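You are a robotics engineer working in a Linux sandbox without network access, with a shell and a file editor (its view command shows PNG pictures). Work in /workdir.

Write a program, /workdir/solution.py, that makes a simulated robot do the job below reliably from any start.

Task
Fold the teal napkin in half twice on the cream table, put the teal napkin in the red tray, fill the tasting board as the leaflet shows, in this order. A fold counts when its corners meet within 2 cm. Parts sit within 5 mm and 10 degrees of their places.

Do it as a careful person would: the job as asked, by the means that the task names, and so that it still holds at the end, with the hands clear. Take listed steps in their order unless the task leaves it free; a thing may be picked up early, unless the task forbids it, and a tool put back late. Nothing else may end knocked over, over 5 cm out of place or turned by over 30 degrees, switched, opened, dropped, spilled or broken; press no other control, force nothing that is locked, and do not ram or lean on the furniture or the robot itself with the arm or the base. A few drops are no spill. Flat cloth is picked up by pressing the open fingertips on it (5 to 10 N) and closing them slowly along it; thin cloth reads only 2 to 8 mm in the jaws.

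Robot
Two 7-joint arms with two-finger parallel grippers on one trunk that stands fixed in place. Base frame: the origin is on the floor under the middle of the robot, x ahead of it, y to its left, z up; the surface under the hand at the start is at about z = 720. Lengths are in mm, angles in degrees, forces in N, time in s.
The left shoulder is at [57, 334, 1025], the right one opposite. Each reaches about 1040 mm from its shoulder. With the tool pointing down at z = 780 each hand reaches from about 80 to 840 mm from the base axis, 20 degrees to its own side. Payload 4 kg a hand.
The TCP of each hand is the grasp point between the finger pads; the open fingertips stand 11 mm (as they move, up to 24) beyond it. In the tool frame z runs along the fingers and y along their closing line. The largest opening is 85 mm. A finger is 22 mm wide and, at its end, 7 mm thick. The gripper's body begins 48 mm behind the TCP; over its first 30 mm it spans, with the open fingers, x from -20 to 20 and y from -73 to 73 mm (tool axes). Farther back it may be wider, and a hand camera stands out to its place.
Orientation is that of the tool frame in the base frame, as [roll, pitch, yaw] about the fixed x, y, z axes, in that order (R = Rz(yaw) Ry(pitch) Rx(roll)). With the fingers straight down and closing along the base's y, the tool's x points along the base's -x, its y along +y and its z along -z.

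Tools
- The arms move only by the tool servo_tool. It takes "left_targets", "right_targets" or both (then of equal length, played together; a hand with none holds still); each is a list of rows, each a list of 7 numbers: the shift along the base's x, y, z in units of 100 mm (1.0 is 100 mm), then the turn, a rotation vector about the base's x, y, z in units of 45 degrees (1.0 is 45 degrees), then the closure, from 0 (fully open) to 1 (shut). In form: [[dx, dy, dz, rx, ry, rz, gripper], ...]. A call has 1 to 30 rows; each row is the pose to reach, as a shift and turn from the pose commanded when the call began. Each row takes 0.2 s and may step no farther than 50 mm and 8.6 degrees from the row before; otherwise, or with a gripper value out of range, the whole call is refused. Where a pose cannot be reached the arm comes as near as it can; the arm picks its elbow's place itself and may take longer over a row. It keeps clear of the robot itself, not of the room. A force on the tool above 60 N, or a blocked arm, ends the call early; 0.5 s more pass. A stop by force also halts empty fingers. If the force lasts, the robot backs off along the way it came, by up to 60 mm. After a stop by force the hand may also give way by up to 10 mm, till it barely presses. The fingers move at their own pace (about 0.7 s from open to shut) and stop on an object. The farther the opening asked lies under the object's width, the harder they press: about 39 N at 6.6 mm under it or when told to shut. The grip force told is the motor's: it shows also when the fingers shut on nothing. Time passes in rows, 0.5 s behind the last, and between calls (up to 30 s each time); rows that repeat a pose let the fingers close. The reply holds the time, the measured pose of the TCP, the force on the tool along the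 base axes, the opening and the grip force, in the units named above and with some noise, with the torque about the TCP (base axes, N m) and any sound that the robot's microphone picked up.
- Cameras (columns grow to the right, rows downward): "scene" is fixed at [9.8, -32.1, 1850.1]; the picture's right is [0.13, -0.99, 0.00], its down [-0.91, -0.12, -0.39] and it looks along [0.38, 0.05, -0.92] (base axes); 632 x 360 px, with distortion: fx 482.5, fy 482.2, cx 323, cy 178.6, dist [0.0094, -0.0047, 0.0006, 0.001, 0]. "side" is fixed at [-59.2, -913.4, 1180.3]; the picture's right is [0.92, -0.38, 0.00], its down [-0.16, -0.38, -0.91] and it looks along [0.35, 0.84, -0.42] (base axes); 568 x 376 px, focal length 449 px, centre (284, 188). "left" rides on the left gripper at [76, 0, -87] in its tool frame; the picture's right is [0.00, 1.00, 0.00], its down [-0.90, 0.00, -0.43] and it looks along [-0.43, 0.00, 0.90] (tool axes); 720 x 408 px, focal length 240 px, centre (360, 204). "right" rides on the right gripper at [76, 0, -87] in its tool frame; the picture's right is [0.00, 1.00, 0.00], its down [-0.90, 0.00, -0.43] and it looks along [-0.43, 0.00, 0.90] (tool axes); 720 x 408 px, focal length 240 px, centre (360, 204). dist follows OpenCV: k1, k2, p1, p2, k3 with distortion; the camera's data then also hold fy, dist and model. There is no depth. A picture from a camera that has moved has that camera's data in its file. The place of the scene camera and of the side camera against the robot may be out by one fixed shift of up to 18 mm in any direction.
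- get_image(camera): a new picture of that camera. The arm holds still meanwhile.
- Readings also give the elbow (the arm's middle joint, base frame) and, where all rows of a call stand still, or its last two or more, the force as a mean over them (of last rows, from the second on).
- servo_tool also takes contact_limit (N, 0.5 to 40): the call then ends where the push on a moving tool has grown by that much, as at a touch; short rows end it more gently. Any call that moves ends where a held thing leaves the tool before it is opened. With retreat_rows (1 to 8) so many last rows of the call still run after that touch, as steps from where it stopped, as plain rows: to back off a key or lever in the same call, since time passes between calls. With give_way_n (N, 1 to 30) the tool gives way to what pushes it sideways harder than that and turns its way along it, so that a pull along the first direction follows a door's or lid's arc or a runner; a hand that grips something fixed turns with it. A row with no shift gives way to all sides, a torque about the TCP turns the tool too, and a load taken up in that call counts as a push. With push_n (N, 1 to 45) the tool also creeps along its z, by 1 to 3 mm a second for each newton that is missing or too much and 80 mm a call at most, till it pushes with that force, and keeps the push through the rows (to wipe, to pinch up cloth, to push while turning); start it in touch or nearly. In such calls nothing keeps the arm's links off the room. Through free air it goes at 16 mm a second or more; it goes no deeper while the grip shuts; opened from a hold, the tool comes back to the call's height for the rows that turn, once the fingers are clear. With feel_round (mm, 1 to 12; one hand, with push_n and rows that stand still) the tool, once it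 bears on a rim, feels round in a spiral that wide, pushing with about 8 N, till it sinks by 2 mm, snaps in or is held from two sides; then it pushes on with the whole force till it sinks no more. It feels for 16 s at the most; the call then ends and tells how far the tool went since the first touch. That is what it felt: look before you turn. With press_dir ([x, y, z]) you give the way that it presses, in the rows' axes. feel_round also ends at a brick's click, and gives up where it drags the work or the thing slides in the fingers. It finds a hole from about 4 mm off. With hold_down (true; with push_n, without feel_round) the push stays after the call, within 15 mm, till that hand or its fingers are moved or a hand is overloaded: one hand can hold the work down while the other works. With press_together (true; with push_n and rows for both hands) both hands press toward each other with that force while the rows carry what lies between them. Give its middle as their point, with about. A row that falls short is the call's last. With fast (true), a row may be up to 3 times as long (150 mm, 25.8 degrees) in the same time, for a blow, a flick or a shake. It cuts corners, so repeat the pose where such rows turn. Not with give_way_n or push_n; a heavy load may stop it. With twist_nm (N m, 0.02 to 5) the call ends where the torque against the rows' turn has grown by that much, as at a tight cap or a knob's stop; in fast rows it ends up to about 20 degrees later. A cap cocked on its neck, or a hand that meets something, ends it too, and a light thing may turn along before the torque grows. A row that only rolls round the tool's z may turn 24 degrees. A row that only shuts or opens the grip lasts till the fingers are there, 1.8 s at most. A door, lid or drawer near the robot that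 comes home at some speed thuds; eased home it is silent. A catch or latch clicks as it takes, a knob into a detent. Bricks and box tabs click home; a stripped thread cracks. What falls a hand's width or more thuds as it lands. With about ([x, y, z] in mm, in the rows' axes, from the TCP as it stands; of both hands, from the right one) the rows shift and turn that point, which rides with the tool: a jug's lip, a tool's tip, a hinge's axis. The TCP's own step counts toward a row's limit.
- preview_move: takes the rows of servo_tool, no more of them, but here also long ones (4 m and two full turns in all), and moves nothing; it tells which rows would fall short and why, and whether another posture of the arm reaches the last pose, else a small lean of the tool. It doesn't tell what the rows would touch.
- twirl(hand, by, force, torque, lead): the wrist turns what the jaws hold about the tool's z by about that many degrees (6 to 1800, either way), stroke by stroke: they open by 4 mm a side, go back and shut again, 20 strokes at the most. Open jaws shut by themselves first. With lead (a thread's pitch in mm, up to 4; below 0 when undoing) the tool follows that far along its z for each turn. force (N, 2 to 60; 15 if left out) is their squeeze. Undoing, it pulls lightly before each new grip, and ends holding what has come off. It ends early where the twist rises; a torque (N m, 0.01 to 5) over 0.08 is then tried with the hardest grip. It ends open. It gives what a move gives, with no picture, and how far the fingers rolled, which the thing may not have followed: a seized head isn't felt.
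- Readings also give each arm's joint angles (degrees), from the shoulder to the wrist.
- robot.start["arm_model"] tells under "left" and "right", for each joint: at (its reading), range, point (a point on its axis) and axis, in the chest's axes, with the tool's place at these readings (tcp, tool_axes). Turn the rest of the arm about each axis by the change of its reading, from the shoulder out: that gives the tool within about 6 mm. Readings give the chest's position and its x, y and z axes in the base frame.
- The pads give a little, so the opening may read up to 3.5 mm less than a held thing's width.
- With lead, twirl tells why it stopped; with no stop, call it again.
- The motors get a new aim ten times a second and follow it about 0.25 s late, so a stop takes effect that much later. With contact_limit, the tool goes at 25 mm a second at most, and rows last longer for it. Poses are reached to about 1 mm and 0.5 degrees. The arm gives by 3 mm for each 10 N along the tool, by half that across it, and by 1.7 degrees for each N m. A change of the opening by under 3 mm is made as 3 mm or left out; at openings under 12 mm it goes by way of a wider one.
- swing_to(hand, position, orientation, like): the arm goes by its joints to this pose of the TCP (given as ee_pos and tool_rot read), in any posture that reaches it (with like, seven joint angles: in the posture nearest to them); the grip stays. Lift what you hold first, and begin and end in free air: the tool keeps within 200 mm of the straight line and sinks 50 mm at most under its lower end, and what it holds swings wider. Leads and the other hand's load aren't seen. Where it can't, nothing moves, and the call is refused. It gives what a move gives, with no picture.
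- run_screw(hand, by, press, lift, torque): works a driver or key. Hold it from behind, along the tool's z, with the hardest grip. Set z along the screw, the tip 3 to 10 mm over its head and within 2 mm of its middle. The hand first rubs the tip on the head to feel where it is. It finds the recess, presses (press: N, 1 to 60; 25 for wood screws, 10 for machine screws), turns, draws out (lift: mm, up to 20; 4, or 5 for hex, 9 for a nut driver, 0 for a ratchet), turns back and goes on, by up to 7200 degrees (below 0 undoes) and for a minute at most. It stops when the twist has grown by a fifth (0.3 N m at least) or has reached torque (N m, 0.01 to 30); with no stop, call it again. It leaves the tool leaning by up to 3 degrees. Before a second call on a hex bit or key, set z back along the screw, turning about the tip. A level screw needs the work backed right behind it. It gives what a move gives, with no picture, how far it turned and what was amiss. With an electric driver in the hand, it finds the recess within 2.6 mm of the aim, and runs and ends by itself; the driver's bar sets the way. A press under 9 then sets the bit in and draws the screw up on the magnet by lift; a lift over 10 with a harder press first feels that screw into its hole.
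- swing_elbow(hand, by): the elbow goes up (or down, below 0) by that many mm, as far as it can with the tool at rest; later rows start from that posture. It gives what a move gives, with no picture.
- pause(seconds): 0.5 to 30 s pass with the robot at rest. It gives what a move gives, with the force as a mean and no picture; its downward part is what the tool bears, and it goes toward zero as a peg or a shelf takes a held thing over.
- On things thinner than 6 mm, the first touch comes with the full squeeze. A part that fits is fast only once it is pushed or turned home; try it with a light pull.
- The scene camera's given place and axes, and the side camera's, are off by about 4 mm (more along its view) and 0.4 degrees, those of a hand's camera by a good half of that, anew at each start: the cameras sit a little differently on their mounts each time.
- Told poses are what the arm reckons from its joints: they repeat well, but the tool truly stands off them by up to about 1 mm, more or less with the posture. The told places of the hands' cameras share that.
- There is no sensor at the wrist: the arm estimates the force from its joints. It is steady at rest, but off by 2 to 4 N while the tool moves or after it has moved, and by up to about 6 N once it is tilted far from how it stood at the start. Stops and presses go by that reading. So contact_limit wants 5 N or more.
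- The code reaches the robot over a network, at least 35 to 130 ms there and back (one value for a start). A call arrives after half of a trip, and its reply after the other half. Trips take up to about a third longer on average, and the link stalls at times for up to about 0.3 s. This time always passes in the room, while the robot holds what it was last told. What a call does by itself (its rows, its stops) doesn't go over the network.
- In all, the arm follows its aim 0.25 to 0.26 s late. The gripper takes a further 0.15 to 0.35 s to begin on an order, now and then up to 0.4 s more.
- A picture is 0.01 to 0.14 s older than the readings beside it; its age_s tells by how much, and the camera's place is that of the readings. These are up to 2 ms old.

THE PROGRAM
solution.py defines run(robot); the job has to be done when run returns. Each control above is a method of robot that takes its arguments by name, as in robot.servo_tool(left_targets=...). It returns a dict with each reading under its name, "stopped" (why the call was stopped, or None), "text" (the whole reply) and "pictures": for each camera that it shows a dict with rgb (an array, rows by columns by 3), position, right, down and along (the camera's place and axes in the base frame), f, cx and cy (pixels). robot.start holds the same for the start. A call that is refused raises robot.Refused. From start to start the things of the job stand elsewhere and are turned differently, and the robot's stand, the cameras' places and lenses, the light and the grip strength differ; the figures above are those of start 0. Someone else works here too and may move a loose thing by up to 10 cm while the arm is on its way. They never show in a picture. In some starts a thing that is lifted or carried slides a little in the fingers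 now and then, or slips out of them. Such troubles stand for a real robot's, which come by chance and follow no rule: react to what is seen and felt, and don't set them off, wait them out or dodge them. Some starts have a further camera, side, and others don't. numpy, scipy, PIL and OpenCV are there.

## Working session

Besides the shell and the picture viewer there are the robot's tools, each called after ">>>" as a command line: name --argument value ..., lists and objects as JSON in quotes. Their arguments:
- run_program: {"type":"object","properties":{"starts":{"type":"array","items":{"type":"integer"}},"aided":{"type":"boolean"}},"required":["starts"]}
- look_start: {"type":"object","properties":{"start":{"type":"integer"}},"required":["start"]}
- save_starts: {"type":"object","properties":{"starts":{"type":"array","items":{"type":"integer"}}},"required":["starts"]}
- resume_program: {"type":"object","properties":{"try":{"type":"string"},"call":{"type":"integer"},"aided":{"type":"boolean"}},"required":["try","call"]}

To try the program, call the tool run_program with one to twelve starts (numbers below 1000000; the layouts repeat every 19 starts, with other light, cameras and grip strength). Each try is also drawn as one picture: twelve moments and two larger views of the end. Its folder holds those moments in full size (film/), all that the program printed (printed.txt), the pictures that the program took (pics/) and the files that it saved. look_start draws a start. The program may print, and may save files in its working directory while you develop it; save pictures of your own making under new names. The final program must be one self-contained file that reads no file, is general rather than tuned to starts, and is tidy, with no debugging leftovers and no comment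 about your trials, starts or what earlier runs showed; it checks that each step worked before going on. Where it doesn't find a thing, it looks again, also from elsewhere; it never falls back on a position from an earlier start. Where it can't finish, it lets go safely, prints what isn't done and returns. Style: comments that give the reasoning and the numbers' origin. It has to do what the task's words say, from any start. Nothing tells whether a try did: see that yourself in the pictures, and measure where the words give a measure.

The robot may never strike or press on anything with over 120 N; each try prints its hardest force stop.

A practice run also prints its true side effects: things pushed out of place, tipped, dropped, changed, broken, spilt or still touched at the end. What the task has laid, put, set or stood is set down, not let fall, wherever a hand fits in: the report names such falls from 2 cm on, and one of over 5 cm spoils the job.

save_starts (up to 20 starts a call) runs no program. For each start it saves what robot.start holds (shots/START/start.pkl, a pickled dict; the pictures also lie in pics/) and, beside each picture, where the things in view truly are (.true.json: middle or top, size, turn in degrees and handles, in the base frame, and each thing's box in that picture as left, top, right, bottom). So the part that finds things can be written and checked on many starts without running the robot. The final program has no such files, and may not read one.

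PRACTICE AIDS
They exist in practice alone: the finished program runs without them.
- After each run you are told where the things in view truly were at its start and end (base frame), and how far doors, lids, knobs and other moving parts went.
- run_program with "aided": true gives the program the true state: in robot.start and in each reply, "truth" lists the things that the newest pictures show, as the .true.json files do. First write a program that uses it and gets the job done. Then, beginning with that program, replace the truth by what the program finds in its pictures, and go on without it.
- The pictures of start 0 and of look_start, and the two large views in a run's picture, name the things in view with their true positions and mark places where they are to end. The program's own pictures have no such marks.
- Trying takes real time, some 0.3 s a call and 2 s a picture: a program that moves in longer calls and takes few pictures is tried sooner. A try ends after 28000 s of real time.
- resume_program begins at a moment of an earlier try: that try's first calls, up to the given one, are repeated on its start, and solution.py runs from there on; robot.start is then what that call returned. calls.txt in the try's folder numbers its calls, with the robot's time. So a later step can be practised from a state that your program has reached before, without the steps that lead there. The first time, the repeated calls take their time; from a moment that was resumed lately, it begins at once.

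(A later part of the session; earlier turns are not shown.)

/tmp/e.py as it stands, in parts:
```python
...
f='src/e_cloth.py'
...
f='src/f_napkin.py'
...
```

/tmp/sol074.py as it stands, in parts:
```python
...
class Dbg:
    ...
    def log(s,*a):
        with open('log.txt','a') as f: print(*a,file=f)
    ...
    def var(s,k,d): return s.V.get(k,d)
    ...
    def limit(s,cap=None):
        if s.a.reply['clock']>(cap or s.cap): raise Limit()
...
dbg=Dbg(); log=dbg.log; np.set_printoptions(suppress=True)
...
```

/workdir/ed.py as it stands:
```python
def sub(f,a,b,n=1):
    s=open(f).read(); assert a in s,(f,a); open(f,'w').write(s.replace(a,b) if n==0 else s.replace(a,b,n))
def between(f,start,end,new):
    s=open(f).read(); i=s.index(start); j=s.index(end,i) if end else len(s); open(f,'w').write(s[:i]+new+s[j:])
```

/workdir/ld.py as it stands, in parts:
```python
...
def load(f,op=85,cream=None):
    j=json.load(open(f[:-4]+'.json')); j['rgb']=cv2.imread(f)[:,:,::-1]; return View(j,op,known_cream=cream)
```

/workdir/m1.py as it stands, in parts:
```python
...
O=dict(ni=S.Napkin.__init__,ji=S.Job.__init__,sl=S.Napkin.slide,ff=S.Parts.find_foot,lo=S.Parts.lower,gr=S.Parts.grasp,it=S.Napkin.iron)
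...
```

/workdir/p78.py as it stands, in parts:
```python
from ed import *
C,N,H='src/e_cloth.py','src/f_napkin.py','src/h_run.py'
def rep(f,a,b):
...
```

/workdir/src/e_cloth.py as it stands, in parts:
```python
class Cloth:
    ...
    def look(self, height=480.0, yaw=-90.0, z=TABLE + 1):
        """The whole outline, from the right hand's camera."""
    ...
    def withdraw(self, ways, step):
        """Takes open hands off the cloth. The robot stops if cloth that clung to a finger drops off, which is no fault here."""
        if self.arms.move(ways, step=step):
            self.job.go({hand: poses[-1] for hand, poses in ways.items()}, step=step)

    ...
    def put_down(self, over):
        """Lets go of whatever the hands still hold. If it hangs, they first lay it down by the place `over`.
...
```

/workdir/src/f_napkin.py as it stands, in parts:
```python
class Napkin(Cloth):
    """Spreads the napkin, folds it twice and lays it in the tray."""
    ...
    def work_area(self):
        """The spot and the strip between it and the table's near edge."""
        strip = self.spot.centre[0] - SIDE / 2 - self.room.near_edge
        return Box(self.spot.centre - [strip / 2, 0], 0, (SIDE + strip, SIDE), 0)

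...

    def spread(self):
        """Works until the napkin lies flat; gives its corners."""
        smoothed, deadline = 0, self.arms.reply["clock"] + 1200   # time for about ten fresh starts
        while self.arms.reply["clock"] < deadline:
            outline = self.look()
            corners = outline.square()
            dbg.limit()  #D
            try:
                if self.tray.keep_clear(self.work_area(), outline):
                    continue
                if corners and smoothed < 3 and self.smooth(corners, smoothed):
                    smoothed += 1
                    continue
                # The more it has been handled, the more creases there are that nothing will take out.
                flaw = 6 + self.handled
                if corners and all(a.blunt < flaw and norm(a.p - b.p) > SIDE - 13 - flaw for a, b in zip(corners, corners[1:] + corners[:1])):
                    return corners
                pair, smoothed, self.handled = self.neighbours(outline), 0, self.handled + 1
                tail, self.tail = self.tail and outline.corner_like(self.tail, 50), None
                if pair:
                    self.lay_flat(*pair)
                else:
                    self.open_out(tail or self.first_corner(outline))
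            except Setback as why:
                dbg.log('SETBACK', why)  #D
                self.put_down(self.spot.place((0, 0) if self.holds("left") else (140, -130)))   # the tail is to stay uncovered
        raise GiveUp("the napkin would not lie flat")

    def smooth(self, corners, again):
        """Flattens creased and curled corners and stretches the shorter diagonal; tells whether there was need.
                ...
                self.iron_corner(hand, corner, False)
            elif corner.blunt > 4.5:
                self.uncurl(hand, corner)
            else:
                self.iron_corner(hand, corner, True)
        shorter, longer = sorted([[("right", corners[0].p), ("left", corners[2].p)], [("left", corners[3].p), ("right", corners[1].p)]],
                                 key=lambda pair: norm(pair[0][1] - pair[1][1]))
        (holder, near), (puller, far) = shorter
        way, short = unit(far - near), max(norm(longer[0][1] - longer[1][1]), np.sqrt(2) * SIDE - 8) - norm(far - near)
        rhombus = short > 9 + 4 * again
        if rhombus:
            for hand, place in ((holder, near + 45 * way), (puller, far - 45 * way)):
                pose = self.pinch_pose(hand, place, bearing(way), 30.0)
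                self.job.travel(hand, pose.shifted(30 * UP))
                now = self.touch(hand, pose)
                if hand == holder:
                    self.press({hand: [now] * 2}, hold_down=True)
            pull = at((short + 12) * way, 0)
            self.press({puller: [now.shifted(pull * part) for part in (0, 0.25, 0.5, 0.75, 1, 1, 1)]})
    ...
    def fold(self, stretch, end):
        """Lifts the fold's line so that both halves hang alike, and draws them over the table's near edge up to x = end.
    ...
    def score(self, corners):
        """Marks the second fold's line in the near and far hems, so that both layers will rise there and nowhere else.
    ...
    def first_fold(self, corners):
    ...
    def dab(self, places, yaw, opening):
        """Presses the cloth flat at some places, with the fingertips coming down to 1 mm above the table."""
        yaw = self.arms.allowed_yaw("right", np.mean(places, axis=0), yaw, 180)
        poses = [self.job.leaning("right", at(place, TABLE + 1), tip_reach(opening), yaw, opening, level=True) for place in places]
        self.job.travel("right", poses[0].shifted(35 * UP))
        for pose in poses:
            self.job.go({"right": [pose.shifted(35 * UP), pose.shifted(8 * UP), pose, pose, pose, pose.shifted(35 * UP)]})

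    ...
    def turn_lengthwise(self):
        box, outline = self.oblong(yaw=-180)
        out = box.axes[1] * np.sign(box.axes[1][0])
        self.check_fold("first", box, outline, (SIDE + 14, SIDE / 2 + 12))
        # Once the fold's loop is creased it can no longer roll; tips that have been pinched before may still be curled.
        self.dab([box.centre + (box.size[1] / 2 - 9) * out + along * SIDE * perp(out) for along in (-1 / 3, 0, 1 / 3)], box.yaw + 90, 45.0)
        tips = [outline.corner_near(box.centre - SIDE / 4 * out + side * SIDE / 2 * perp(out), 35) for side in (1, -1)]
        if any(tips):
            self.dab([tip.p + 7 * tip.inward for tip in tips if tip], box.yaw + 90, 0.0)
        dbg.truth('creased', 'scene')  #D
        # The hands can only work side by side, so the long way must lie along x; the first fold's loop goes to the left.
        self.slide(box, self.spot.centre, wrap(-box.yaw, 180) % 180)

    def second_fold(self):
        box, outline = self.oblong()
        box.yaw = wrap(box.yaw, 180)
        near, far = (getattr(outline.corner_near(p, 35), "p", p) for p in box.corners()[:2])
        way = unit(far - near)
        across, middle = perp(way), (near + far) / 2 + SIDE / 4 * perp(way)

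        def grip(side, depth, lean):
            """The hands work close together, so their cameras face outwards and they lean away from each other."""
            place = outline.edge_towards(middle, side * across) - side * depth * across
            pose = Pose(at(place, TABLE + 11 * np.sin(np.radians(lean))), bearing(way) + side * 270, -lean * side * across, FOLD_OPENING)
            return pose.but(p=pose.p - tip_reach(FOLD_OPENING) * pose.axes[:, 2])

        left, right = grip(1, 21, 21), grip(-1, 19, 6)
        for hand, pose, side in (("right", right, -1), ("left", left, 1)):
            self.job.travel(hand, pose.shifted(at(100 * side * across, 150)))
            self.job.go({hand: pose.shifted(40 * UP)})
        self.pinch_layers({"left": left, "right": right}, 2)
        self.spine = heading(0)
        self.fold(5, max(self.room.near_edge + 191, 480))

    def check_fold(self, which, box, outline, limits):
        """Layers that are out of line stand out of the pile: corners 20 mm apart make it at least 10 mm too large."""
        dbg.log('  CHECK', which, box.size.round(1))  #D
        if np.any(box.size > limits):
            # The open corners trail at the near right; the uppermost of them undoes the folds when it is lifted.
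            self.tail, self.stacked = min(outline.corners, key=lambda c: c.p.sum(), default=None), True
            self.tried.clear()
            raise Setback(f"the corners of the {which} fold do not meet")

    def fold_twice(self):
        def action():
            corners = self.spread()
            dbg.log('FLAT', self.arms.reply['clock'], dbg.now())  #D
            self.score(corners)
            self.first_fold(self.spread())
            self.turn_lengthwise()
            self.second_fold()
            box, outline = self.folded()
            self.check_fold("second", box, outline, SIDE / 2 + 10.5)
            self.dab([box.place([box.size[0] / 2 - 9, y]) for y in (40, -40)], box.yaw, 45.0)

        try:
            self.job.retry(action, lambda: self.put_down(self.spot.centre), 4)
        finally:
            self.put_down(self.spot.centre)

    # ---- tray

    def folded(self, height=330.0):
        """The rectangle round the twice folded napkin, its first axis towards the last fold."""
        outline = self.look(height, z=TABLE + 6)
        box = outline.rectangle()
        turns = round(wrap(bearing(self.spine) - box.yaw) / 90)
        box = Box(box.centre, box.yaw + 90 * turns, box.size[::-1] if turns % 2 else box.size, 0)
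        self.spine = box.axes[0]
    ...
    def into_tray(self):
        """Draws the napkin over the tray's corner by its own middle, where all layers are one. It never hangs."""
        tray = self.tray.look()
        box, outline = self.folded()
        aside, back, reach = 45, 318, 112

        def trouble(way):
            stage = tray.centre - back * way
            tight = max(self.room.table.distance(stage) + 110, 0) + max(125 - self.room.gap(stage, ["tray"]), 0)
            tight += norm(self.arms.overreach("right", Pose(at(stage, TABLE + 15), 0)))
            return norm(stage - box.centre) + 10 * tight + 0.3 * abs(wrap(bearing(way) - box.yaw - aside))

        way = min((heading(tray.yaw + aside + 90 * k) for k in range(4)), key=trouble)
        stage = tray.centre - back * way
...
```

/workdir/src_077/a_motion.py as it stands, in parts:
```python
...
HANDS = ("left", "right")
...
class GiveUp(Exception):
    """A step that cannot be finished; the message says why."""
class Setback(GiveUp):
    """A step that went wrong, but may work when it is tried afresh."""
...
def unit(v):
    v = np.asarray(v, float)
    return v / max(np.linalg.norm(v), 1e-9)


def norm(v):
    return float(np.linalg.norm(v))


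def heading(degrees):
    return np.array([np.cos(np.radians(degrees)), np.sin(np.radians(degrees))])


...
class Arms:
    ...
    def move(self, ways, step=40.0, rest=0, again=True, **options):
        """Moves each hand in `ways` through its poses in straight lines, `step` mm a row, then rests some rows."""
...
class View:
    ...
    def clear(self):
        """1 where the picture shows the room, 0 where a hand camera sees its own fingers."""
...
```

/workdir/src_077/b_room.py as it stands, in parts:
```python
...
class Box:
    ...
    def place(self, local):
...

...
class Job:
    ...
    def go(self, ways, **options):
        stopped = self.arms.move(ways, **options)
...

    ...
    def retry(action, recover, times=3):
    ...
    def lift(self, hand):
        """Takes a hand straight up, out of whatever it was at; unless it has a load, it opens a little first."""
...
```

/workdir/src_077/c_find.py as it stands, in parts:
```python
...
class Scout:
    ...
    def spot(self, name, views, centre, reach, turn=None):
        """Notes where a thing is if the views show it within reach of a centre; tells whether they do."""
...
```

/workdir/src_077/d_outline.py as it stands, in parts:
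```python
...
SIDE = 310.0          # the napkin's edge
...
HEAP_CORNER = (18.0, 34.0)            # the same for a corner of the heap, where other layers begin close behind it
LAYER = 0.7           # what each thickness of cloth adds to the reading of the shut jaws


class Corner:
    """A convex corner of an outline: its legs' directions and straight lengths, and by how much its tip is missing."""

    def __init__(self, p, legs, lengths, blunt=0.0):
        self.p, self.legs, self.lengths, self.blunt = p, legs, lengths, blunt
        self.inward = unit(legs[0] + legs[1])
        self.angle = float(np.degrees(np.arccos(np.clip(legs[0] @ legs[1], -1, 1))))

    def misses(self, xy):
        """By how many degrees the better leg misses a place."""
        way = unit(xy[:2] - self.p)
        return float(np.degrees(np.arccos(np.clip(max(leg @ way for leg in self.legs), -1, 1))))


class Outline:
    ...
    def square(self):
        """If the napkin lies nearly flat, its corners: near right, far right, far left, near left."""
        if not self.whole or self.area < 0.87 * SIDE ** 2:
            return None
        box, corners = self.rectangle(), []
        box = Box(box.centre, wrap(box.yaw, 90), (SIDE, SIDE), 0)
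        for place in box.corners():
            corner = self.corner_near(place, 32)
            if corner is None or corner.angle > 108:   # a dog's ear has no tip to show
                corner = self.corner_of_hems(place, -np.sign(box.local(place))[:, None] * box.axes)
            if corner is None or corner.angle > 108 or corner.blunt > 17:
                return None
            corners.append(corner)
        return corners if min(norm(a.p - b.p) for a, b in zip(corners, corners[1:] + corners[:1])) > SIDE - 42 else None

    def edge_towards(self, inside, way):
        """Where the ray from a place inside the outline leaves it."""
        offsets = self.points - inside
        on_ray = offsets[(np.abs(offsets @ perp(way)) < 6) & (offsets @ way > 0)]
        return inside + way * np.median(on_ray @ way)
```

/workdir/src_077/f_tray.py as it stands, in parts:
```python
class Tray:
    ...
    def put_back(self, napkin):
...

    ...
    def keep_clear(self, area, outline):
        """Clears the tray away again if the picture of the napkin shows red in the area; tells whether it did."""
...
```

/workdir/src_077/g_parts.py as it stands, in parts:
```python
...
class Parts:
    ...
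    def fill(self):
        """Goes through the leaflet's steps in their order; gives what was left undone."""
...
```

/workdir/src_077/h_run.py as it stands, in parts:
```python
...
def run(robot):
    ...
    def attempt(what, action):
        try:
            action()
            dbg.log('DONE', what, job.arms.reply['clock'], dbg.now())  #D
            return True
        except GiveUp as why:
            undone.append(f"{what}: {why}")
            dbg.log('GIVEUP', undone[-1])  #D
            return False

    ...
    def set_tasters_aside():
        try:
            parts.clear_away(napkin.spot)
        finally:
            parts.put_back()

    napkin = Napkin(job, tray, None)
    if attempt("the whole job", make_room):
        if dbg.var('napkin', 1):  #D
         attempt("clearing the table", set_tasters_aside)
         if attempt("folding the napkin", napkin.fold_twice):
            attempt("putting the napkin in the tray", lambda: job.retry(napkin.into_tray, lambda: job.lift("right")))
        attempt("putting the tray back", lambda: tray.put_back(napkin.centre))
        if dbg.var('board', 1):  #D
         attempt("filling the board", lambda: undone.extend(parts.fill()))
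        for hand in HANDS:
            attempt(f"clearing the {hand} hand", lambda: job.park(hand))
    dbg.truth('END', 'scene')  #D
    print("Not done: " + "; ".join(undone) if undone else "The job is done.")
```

```bash
cd /workdir; python3 - <<'E'
import pickle,numpy as np
rows=pickle.load(open('ck2.pkl','rb'))
for p,D,size,area,notch,L,cl in rows:
    o=[]
    for a in (12,16,20):
        c,s=np.cos(np.radians(a)),np.sin(np.radians(a))
        o.append(np.linalg.norm(L[np.argmin(L@[c,s])]-L[np.argmin(L@[s,c])]))
    ok=size.max()<=165.5 and area/size.prod()>0.932 and o[1]<19.5
    print(p[5:19].ljust(14),'D %2d'%D,size.round(),'fill %.3f'%(area/size.prod()),np.round(o),'ACCEPT' if ok else '')
E
```

```text
063_start96/pi D  5 [163. 157.] fill 0.946 [6. 6. 4.] ACCEPT
063_start99/pi D  6 [163. 159.] fill 0.956 [3. 3. 3.] ACCEPT
068_start3852/ D  7 [158. 157.] fill 0.962 [6. 5. 4.] ACCEPT
064_start3833/ D  7 [161. 158.] fill 0.949 [7. 7. 5.] ACCEPT
069_start100/p D  7 [161. 160.] fill 0.966 [9. 8. 8.] ACCEPT
064_start3832/ D  8 [164. 160.] fill 0.955 [5. 4. 3.] ACCEPT
069_start102/p D  8 [160. 159.] fill 0.974 [4. 4. 4.] ACCEPT
074_start3864/ D  9 [159. 158.] fill 0.974 [3. 3. 3.] ACCEPT
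063_start93/pi D  9 [162. 159.] fill 0.955 [3. 3. 2.] ACCEPT
074_start3867/ D  9 [160. 158.] fill 0.975 [11. 11. 11.] ACCEPT
077_start116/p D 10 [162. 158.] fill 0.969 [3. 2. 2.] ACCEPT
069_start110/p D 10 [164. 162.] fill 0.973 [3. 2. 2.] ACCEPT
068_start3851/ D 12 [156. 160.] fill 0.937 [14. 13. 13.] ACCEPT
068_start3850/ D 13 [166. 157.] fill 0.967 [3. 3. 1.] 
074_start3866/ D 17 [159. 160.] fill 0.970 [19.  3.  2.] ACCEPT
074_start3870/ D 17 [163. 164.] fill 0.967 [19. 19. 18.] ACCEPT
064_start3836/ D 18 [168. 157.] fill 0.907 [9. 9. 1.] 
074_start3873/ D 18 [159. 164.] fill 0.967 [20. 20. 19.] 
068_start3855/ D 18 [161. 161.] fill 0.921 [27.  5.  4.] 
063_start95/pi D 19 [160. 163.] fill 0.942 [29. 23. 22.] 
063_start97/pi D 19 [164. 154.] fill 0.938 [4. 3. 2.] ACCEPT
074_start3865/ D 20 [164. 163.] fill 0.937 [7. 7. 7.] ACCEPT
069_start107/p D 20 [167. 161.] fill 0.949 [23. 22. 22.] 
074_start3872/ D 21 [163. 164.] fill 0.954 [21. 21.  3.] 
063_start90/pi D 22 [161. 163.] fill 0.930 [26. 25.  3.] 
068_start3856/ D 22 [166. 175.] fill 0.907 [24. 23. 22.] 
069_start111/p D 22 [170. 160.] fill 0.947 [30. 26. 24.] 
064_start3841/ D 24 [162. 168.] fill 0.924 [25. 24. 24.] 
068_start3853/ D 26 [171. 160.] fill 0.925 [27. 27. 26.] 
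064_start3827/ D 26 [162. 175.] fill 0.916 [21.  4.  3.] 
068_start3858/ D 27 [168. 158.] fill 0.936 [26. 26. 25.] 
074_start3871/ D 27 [164. 169.] fill 0.926 [22. 22. 22.] 
068_start3859/ D 27 [168. 159.] fill 0.902 [26. 24. 23.] 
059_start57/pi D 29 [157. 156.] fill 0.929 [6. 4. 3.] 
064_start3834/ D 29 [176. 165.] fill 0.902 [4. 3. 3.] 
063_start92/pi D 30 [167. 180.] fill 0.905 [5. 4. 4.] 
068_start3861/ D 32 [171. 157.] fill 0.924 [27. 26. 26.] 
077_start125/p D 34 [160. 169.] fill 0.934 [36. 34. 33.] 
058_start57/pi D 36 [159. 160.] fill 0.940 [4. 4. 3.] ACCEPT
063_start88/pi D 37 [162. 168.] fill 0.917 [28. 27.  2.] 
068_start3854/ D 40 [170. 160.] fill 0.892 [41. 41. 41.] 
068_start3857/ D 41 [175. 173.] fill 0.881 [43. 38. 37.] 
077_start119/p D 41 [169. 177.] fill 0.857 [44. 42. 42.] 
074_start3868/ D 44 [165. 169.] fill 0.904 [44. 43. 42.] 
064_start3842/ D 47 [183. 169.] fill 0.839 [48. 48. 48.] 
063_start89/pi D 48 [176. 161.] fill 0.953 [6. 5. 4.] 
063_start94/pi D 55 [187. 172.] fill 0.816 [57. 56. 56.] 
064_start3820/ D 69 [196. 177.] fill 0.839 [69. 69. 69.] 
```

```bash
cd /workdir; cat > p79.py <<'E'
from ed import *
C,N,H,D='src/e_cloth.py','src/f_napkin.py','src/h_run.py','src/d_outline.py'
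def rep(f,a,b):
    s=open(f).read(); assert s.count(a)==1,(f,a,s.count(a)); open(f,'w').write(s.replace(a,b))
rep(D,"""

class Corner:""",'''

def shortest_hem(corners):
    return min(norm(a.p - b.p) for a, b in zip(corners, corners[1:] + corners[:1]))


class Corner:''')
rep(D,"return corners if min(norm(a.p - b.p) for a, b in zip(corners, corners[1:] + corners[:1])) > SIDE - 42 else None","return corners if shortest_hem(corners) > SIDE - 42 else None")
rep(D,"""    def edge_towards(self""",'''    def notch(self, box):
        """The span of the step that layers out of line leave at the box's hindmost corner: their tips are that far apart."""
        local = box.local(self.points)
        return norm(local[np.argmin(local @ heading(16))] - local[np.argmin(local @ heading(74))])

    def edge_towards(self''')
rep(D,"LAYER = 0.7 ","PATIENCE = 4000.0     # seconds after which spreading is given up: time for about six rounds of spreading and folding\nLAYER = 0.7 ")
between(N,"    def spread(self):","                pair, smoothed, self.handled",'''    def spread(self, slack=0):
        """Works until the napkin lies flat, but for `slack` mm in a hem; gives its corners."""
        smoothed = 0
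        while self.arms.reply["clock"] < PATIENCE:
            outline = self.look()
            corners = outline.square()
            dbg.limit()  #D
            try:
                if self.tray.keep_clear(self.work_area(), outline):
                    continue
                # A hem that one pull has left short is tucked under, which only trailing undoes.
                hopeful = corners and smoothed < 3 and (not smoothed or shortest_hem(corners) > SIDE - 27)
                if hopeful and self.smooth(corners, smoothed):
                    smoothed += 1
                    continue
                # The more it has been handled, the more creases there are that nothing will take out.
                flaw = min(6 + self.handled, 12)
                if corners and max(c.blunt for c in corners) < flaw and shortest_hem(corners) > SIDE - 13 - max(flaw, slack):
                    return corners
''')
rep(N,"""        way, short = unit(far - near), max(norm(longer[0][1] - longer[1][1]), np.sqrt(2) * SIDE - 8) - norm(far - near)
""","""        way, short = unit(far - near), max(norm(longer[0][1] - longer[1][1]), np.sqrt(2) * SIDE - 8) - norm(far - near)
        short = max(short, SIDE - 12 - shortest_hem(corners))   # the same pull opens a pleat in a hem
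""")
rep(N,"""        self.check_fold("first", box, outline, (SIDE + 14, SIDE / 2 + 12))
""","""        dbg.log('  CHECK first', box.size.round(1))  #D
        if np.any(box.size > (SIDE + 14, SIDE / 2 + 12)):   # corners 20 mm apart make it 10 mm too large; the loop adds some
            self.reject("first", outline)
""")
rep(N,"""        self.spine = heading(0)
        self.fold(5, max(self.room.near_edge + 191, 480))
""","""        self.fold(5, max(self.room.near_edge + 191, 480))
        self.spine = heading(0)
        box, outline = self.folded()
        dbg.log('  CHECK second', box.size.round(1), 'fill %.3f' % (outline.area / box.size.prod()), 'notch %.1f' % outline.notch(box))  #D
        # Layers out of line make the pile too large or ragged, or leave a notch, which the outline widens by a millimetre.
        if box.size.max() > SIDE / 2 + 11 or outline.area < 0.93 * box.size.prod() or outline.notch(box) > 21:
            self.reject("second", outline)
        self.dab([box.place([box.size[0] / 2 - 9, y]) for y in (40, -40)], box.yaw, 45.0)   # creased, the fold cannot roll
""")
between(N,"    def check_fold(","    # ---- tray",'''    def reject(self, which, outline):
        """The open corners trail at the near right; the uppermost of them undoes the folds when it is lifted."""
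        self.tail, self.stacked = min(outline.corners, key=lambda c: c.p.sum(), default=None), True
        self.tried.clear()
        raise Setback(f"the corners of the {which} fold do not meet")

    def fold_twice(self):
        """Begins afresh whenever a fold goes wrong, but does not undo the last one if there is no time to do it again."""
        def action():
            if self.arms.reply["clock"] > PATIENCE - 350:
                raise GiveUp("the corners would not meet")
            self.spine = None
            corners = self.spread()
            dbg.log('FLAT', self.arms.reply['clock'], dbg.now())  #D
            self.score(corners)
            self.first_fold(self.spread(22))   # the scores keep some of the hems, but only where the second fold will be
            self.turn_lengthwise()
            self.second_fold()

        try:
            self.job.retry(action, lambda: self.put_down(self.spot.centre), 8)
        finally:
            self.put_down(self.spot.centre)

''')
rep(N,"""        aside, back, reach = 45, 318, 112
""","""        # Its last fold faces 45 degrees aside of the way. It sets out 318 mm from the tray's middle, which is both half
        # diagonals and room for the hand, and ends where its leading corner is its own half diagonal past that middle.
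        aside, back, reach = 45, 318, 112
""")
between(H,"        if dbg.var('napkin', 1)","        for hand in HANDS:",'''        attempt("clearing the table", set_tasters_aside)
        attempt("folding the napkin", napkin.fold_twice)
        if napkin.spine is None:
            undone.append("putting the napkin in the tray: it is not folded")
        else:
            attempt("putting the napkin in the tray", lambda: job.retry(napkin.into_tray, lambda: job.lift("right")))
        attempt("putting the tray back", lambda: tray.put_back(napkin.centre))
        attempt("filling the board", lambda: undone.extend(parts.fill()))
''')
rep(H,"""'clock'], dbg.now())  #D
            return True
""","""'clock'], dbg.now())  #D
            return True
""")
E
PYTHONPATH=. python3 p79.py; cat exp/e16.py exp/e19.py; cat m1.py; grep -n "dbg" src/*.py | grep -v "#D"
```

```text
run0=run; Arms=X
Dbg.now=lambda s:time.strftime("%H:%M:%S")
def run(robot):
    dbg.cap=700; dbg.cap2=1300
    try: run0(robot)
    except Limit: log('LIMIT')
run0=run; Arms=X
Dbg.now=lambda s:''
def run(robot):
    dbg.V=dict(napkin=1,board=0,abort=1,force=1); run0(robot)
import sys,os; sys.path.insert(0,'/workdir'); os.makedirs('/tmp/mk_start0',exist_ok=True); os.chdir('/tmp/mk_start0')
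import numpy as np, solution as S, mock, ds
O=dict(ni=S.Napkin.__init__,ji=S.Job.__init__,sl=S.Napkin.slide,ff=S.Parts.find_foot,lo=S.Parts.lower,gr=S.Parts.grasp,it=S.Napkin.iron)
for K in map(int,sys.argv[1:]):
    k=K%19; S.start_no=lambda:K; T=ds.full(k)
    print('start',K); open('log.txt','w'); S.dbg.a=None; m=mock.Mock(k); st={}; m.start['truth']=T
    def ini(s,job,t,c): O['ni'](s,job,t,c); st['n']=s
    def ji(s,a,r): O['ji'](s,a,r); st['room']=m.room=r
    S.Napkin.__init__=ini; S.Job.__init__=ji
    def match(views,room,name,centre,reach,yaw=0,turn=0):
        if name in st['room'].things: return st['room'].things[name],1
        t=ds.named(T,S.dbg.NAMES.get(name,name+' taster')); size,h,r=S.SHAPES[name]
        if not t: return S.Box(st['room'].table.place((194,400)),0,size,h,r),1
        return S.Box(ds.pos(t[0]),S.wrap(t[0]['yaw'],90),size,h,r),1
    S.match=match; S.View.hole=lambda s,mouth,r,w=6:mouth; S.dbg.contrast=0; S.View.peg_end=lambda s,foot,r:foot; S.dbg.band=0; S.rate=lambda *a:np.ones(1); S.LAYER=0.5
    def grasp(s,pose,foot,w,*r,**k): m.part=w; O["gr"](s,pose,foot,w,*r,**k)
    def lower(s,mouth,turn,depth,f=7): return O['lo'](s,mouth,turn,min(depth,12),f)
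    S.Parts.grasp=grasp; S.Parts.lower=lower
    heap=ds.pos(ds.named(T,'teal napkin')[0])[:2]+np.array([[0,110],[60,20],[50,-70],[-60,-80],[-70,30]])
    def render(fs):
        n=st.get('n')
        if n is None or n.spot is None: return heap
        sp=n.spot
        if 'first_fold' in fs or 'turn_lengthwise' in fs: st['tr']=st['room'].things['tray'].centre.round()
        if 'fan_out' in fs: st['p']=n.tips('right')[:2]+np.array([[0,0],[70,210],[80,320],[0,400],[-85,315],[-70,190]] if K>=3800 else [[0,0],[-80,200],[-80,260],[(90,-70)[K%2],405],[70,150]] if K%2==0 else [[0,0],[-70,150],[-70,405],[80,260],[80,200]])
        elif 'tent' in fs and 'look_left' in fs:
            h=n.tips('right')[:2]; st['p']=h+np.array([[0,0],[-234,200],[-40,430],[0,390]])@sp.axes; st['flat']=1
        elif 'take_corner' in fs: pass
        elif 'square_up' in fs or 'first_fold' in fs: st['p']=sp.corners()
        elif 'spread' in fs: st['p']=sp.corners()+[[6,6],[0,0],[-6,-6],[0,0]] if st.get('flat') else st.get('p',heap)
        elif ('second_fold' in fs or 'turn_lengthwise' in fs) and 'fold' not in fs:
            st['p']=S.Box(n.centre,sp.yaw,(146,315),0).corners() if not st.get('slid') else S.Box(n.centre,0,(315,146),0).corners()
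        elif n.spine is not None and 'into_tray' in fs and 'folded' in fs and st.get('ironed'): st['p']=S.Box(n.centre,S.bearing(n.spine),(150,150),0).corners()
        elif n.spine is not None: st['p']=S.Box(n.centre,S.bearing(n.spine),(150,150),0).corners()
        return st.get('p',heap)
    def slide(s,*a): O['sl'](s,*a); st['slid']=1
    S.Napkin.slide=slide; m.render=render
    S.run(m)
    t=st['room'].things['tray']; n=st['n']; print('   edge',round(st['room'].near_edge),'tray',t.centre.round(),round(t.yaw),'cleared',st.get('tr'))
    print('  ',[l.strip()[:90] for l in open('log.txt') if l.startswith(('spot','SETB','GIVE'))])
```

```bash
cd /workdir; python3 - <<'E'
from ed import *
sub('m1.py',"and 'fold' not in fs:","and 'fold' not in fs and 'folded' not in fs:")
sub('src/h_run.py',"        except GiveUp as why:\n","        except (GiveUp, ValueError, IndexError) as why:   # the last two come of a picture that shows nothing usable\n")
E
cat > exp/e20.py <<'E'
run0=run; Arms=X
Dbg.now=lambda s:time.strftime("%H:%M:%S")
def _safe(f):
    def g(*a,**k):
        try: return f(*a,**k)
        except Limit: raise
        except Exception as e: open('log.txt','a').write('DBGERR %r\n'%e)
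    return g
for _n in ('truth','cloth','found','aim','part','stray','tipped'): setattr(Dbg,_n,_safe(getattr(Dbg,_n)))
def run(robot):
    dbg.cap=1020
    try: run0(robot)
    except Limit: log('LIMIT')
E
./build.sh common e20; time python3 m1.py 3800 3805 7; sed "s/m.start\['truth'\]=T/pass/" m1.py > m3.py; python3 m3.py 3803; grep -E "DBGERR|CHECK|DONE" /tmp/mk_start0/log.txt; grep -n "dbg\.[a-z_]*" -o -h src/*.py | cut -d: -f2 | sort | uniq -c
```

```text
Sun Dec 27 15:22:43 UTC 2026
start 3800
    REACH left 733 withdraw<lay_over<fold<first_fold<action
   edge 200 tray [ 384. -543.] 6 cleared [ 384. -543.]
   ['spot [ 450. -155.]', 'SETBACK the fingers do not get all layers of the napkin', 'SETBACK the fingers do not get all layers of the napkin', 'SETBACK the fingers do not get all layers of the napkin']
start 3805
   edge 250 tray [ 421. -466.] 13 cleared [ 421. -466.]
   ['spot [450. -70.]', 'SETBACK the fingers do not get all layers of the napkin', 'SETBACK the fingers do not get all layers of the napkin', 'SETBACK the fingers do not get all layers of the napkin']
start 7
   edge 250 tray [ 553. -481.] -35 cleared [ 553. -481.]
   ['spot [450. -70.]', 'SETBACK the fingers do not get all layers of the napkin', 'SETBACK the fingers do not get all layers of the napkin', 'SETBACK the fingers do not get all layers of the napkin']
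start 3803
   edge 200 tray [ 440. -545.] -14 cleared [ 440. -545.]
   ['spot [ 450. -145.]', 'SETBACK the fingers do not get all layers of the napkin', 'SETBACK the fingers do not get all layers of the napkin', 'SETBACK the fingers do not get all layers of the napkin']
DONE the whole job 49.6 15:23:14
DONE clearing the table 74.6 15:23:15
  CHECK first [316.1 146. ]
  CHECK first [314.5 149.1]
  CHECK first [314.5 149.1]
      4 dbg.aim
      1 dbg.ang
      2 dbg.band
      1 dbg.cap
      3 dbg.cloth
      2 dbg.contrast
      4 dbg.found
      2 dbg.limit
     34 dbg.log
      2 dbg.now
      7 dbg.part
      1 dbg.stray
      1 dbg.tipped
     16 dbg.truth
      6 dbg.ws
real	0m30.169s
user	0m29.668s
sys	0m0.795s
```

```bash
cd /workdir; grep -n "dbg\.\(ang\|band\|contrast\|cap\)" src/*.py | cut -c1-220; grep -n "width\|2\.0\|part" mock.py | head -20
```

```text
src/a_motion.py:381:        dbg.contrast = contrast.max()  #D
src/a_motion.py:396:        dbg.band = 0.2 * end.sum() / 35  #D
src/g_parts.py:268:        dbg.part('foot %s w %.1f' % ((foot - self.foot_place())[:2].round(1), dbg.band), self)  #D
src/g_parts.py:281:            dbg.log('  hole', None if found is None else (found - mouth).round(1), round(dbg.contrast, 2))  #D
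src/g_parts.py:407:        dbg.log('  lay_out ease %.1f' % ease(place, angle), place, angle); dbg.ang = angle  #D
src/g_parts.py:484:            dbg.log('STEP', name, self.arms.reply['clock']); dbg.limit(dbg.cap2)  #D
26:                s.put(h,p,q); w=getattr(s,'part',2) if h=='left' else 2; s.r[h+'_grip_width']=max(85*(1-t[i][6]),w); s.r[h+'_finger_force']=30*(85*(1-t[i][6])<w)
27:                if h=='left' and t[i][6]<0.02: s.part=2
34:                    old=a.reply; a.reply=s.r; P[h]=a.pose(h); P[h].opening=s.r[h+'_grip_width']; a.reply=old
```

```bash
cd /workdir; cat >> m1.patch.py <<'E'
E
python3 - <<'E'
from ed import *
for f in ('m1.py','m3.py'):
    sub(f,"    S.Napkin.slide=slide;","    S.Napkin.pinch_layers=lambda s,g,l,o=O.setdefault('pl',S.Napkin.pinch_layers): o(s,g,1)\n    S.Napkin.slide=slide;")
E
rm m1.patch.py; (python3 m1.py 3800 3805 & python3 m3.py 3803 > /tmp/m3.out; wait); cat /tmp/m3.out; python3 m3.py 7;  grep -E "DBGERR|CHECK|DONE" /tmp/mk_start0/log.txt
```

```text
start 3800
    REACH left 733 withdraw<lay_over<fold<first_fold<action
    ROOM left -2 grasp<grasp<take_peg<insert
The job is done.
   edge 200 tray [ 384. -403.] 6 cleared [ 384. -543.]
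   ['spot [ 450. -155.]', 'spot [ 450. -145.]']
start 3805
    ROOM left -2 grasp<grasp<take_peg<insert
The job is done.
   edge 250 tray [ 421. -356.] 13 cleared [ 421. -466.]
   ['spot [450. -70.]']
start 3803
    ROOM left -2 grasp<grasp<take_peg<insert
The job is done.
   edge 200 tray [ 440. -415.] -14 cleared [ 440. -545.]
   []
start 7
    ROOM left -2 grasp<grasp<take_peg<insert
The job is done.
   edge 250 tray [ 553. -381.] -35 cleared [ 553. -481.]
   ['spot [450. -70.]']
DONE the whole job 50.0 15:23:59
DONE clearing the table 76.4 15:23:59
  CHECK first [316.1 146. ]
  CHECK second [150.7 149.1] fill 0.992 notch 4.8
DONE folding the napkin 480.2 15:24:04
DONE putting the napkin in the tray 524.4 15:24:04
DONE putting the tray back 537.8 15:24:04
DONE filling the board 744.0 15:24:06
DONE clearing the left hand 746.6 15:24:06
DONE clearing the right hand 746.6 15:24:06
```

```bash
cd /workdir; python3 - <<'E'
from ed import *
sub('src/e_cloth.py','''        if self.arms.move(ways, step=step):
            self.job.go({hand: poses[-1] for hand, poses in ways.items()}, step=step)''','''        if "left the tool" in (self.arms.move(ways, step=step) or ""):
            self.arms.move({hand: poses[-1] for hand, poses in ways.items()}, step=step)''')
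E
./build.sh common e20; python3 m3.py 3801; rm -rf src_078; cp -r src src_078
```

```text
start 3801
    ROOM left -2 grasp<grasp<take_peg<insert
The job is done.
   edge 350 tray [ 736. -493.] -39 cleared [ 566. -593.]
   ['spot [ 525. -175.]']
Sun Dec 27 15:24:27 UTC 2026
```

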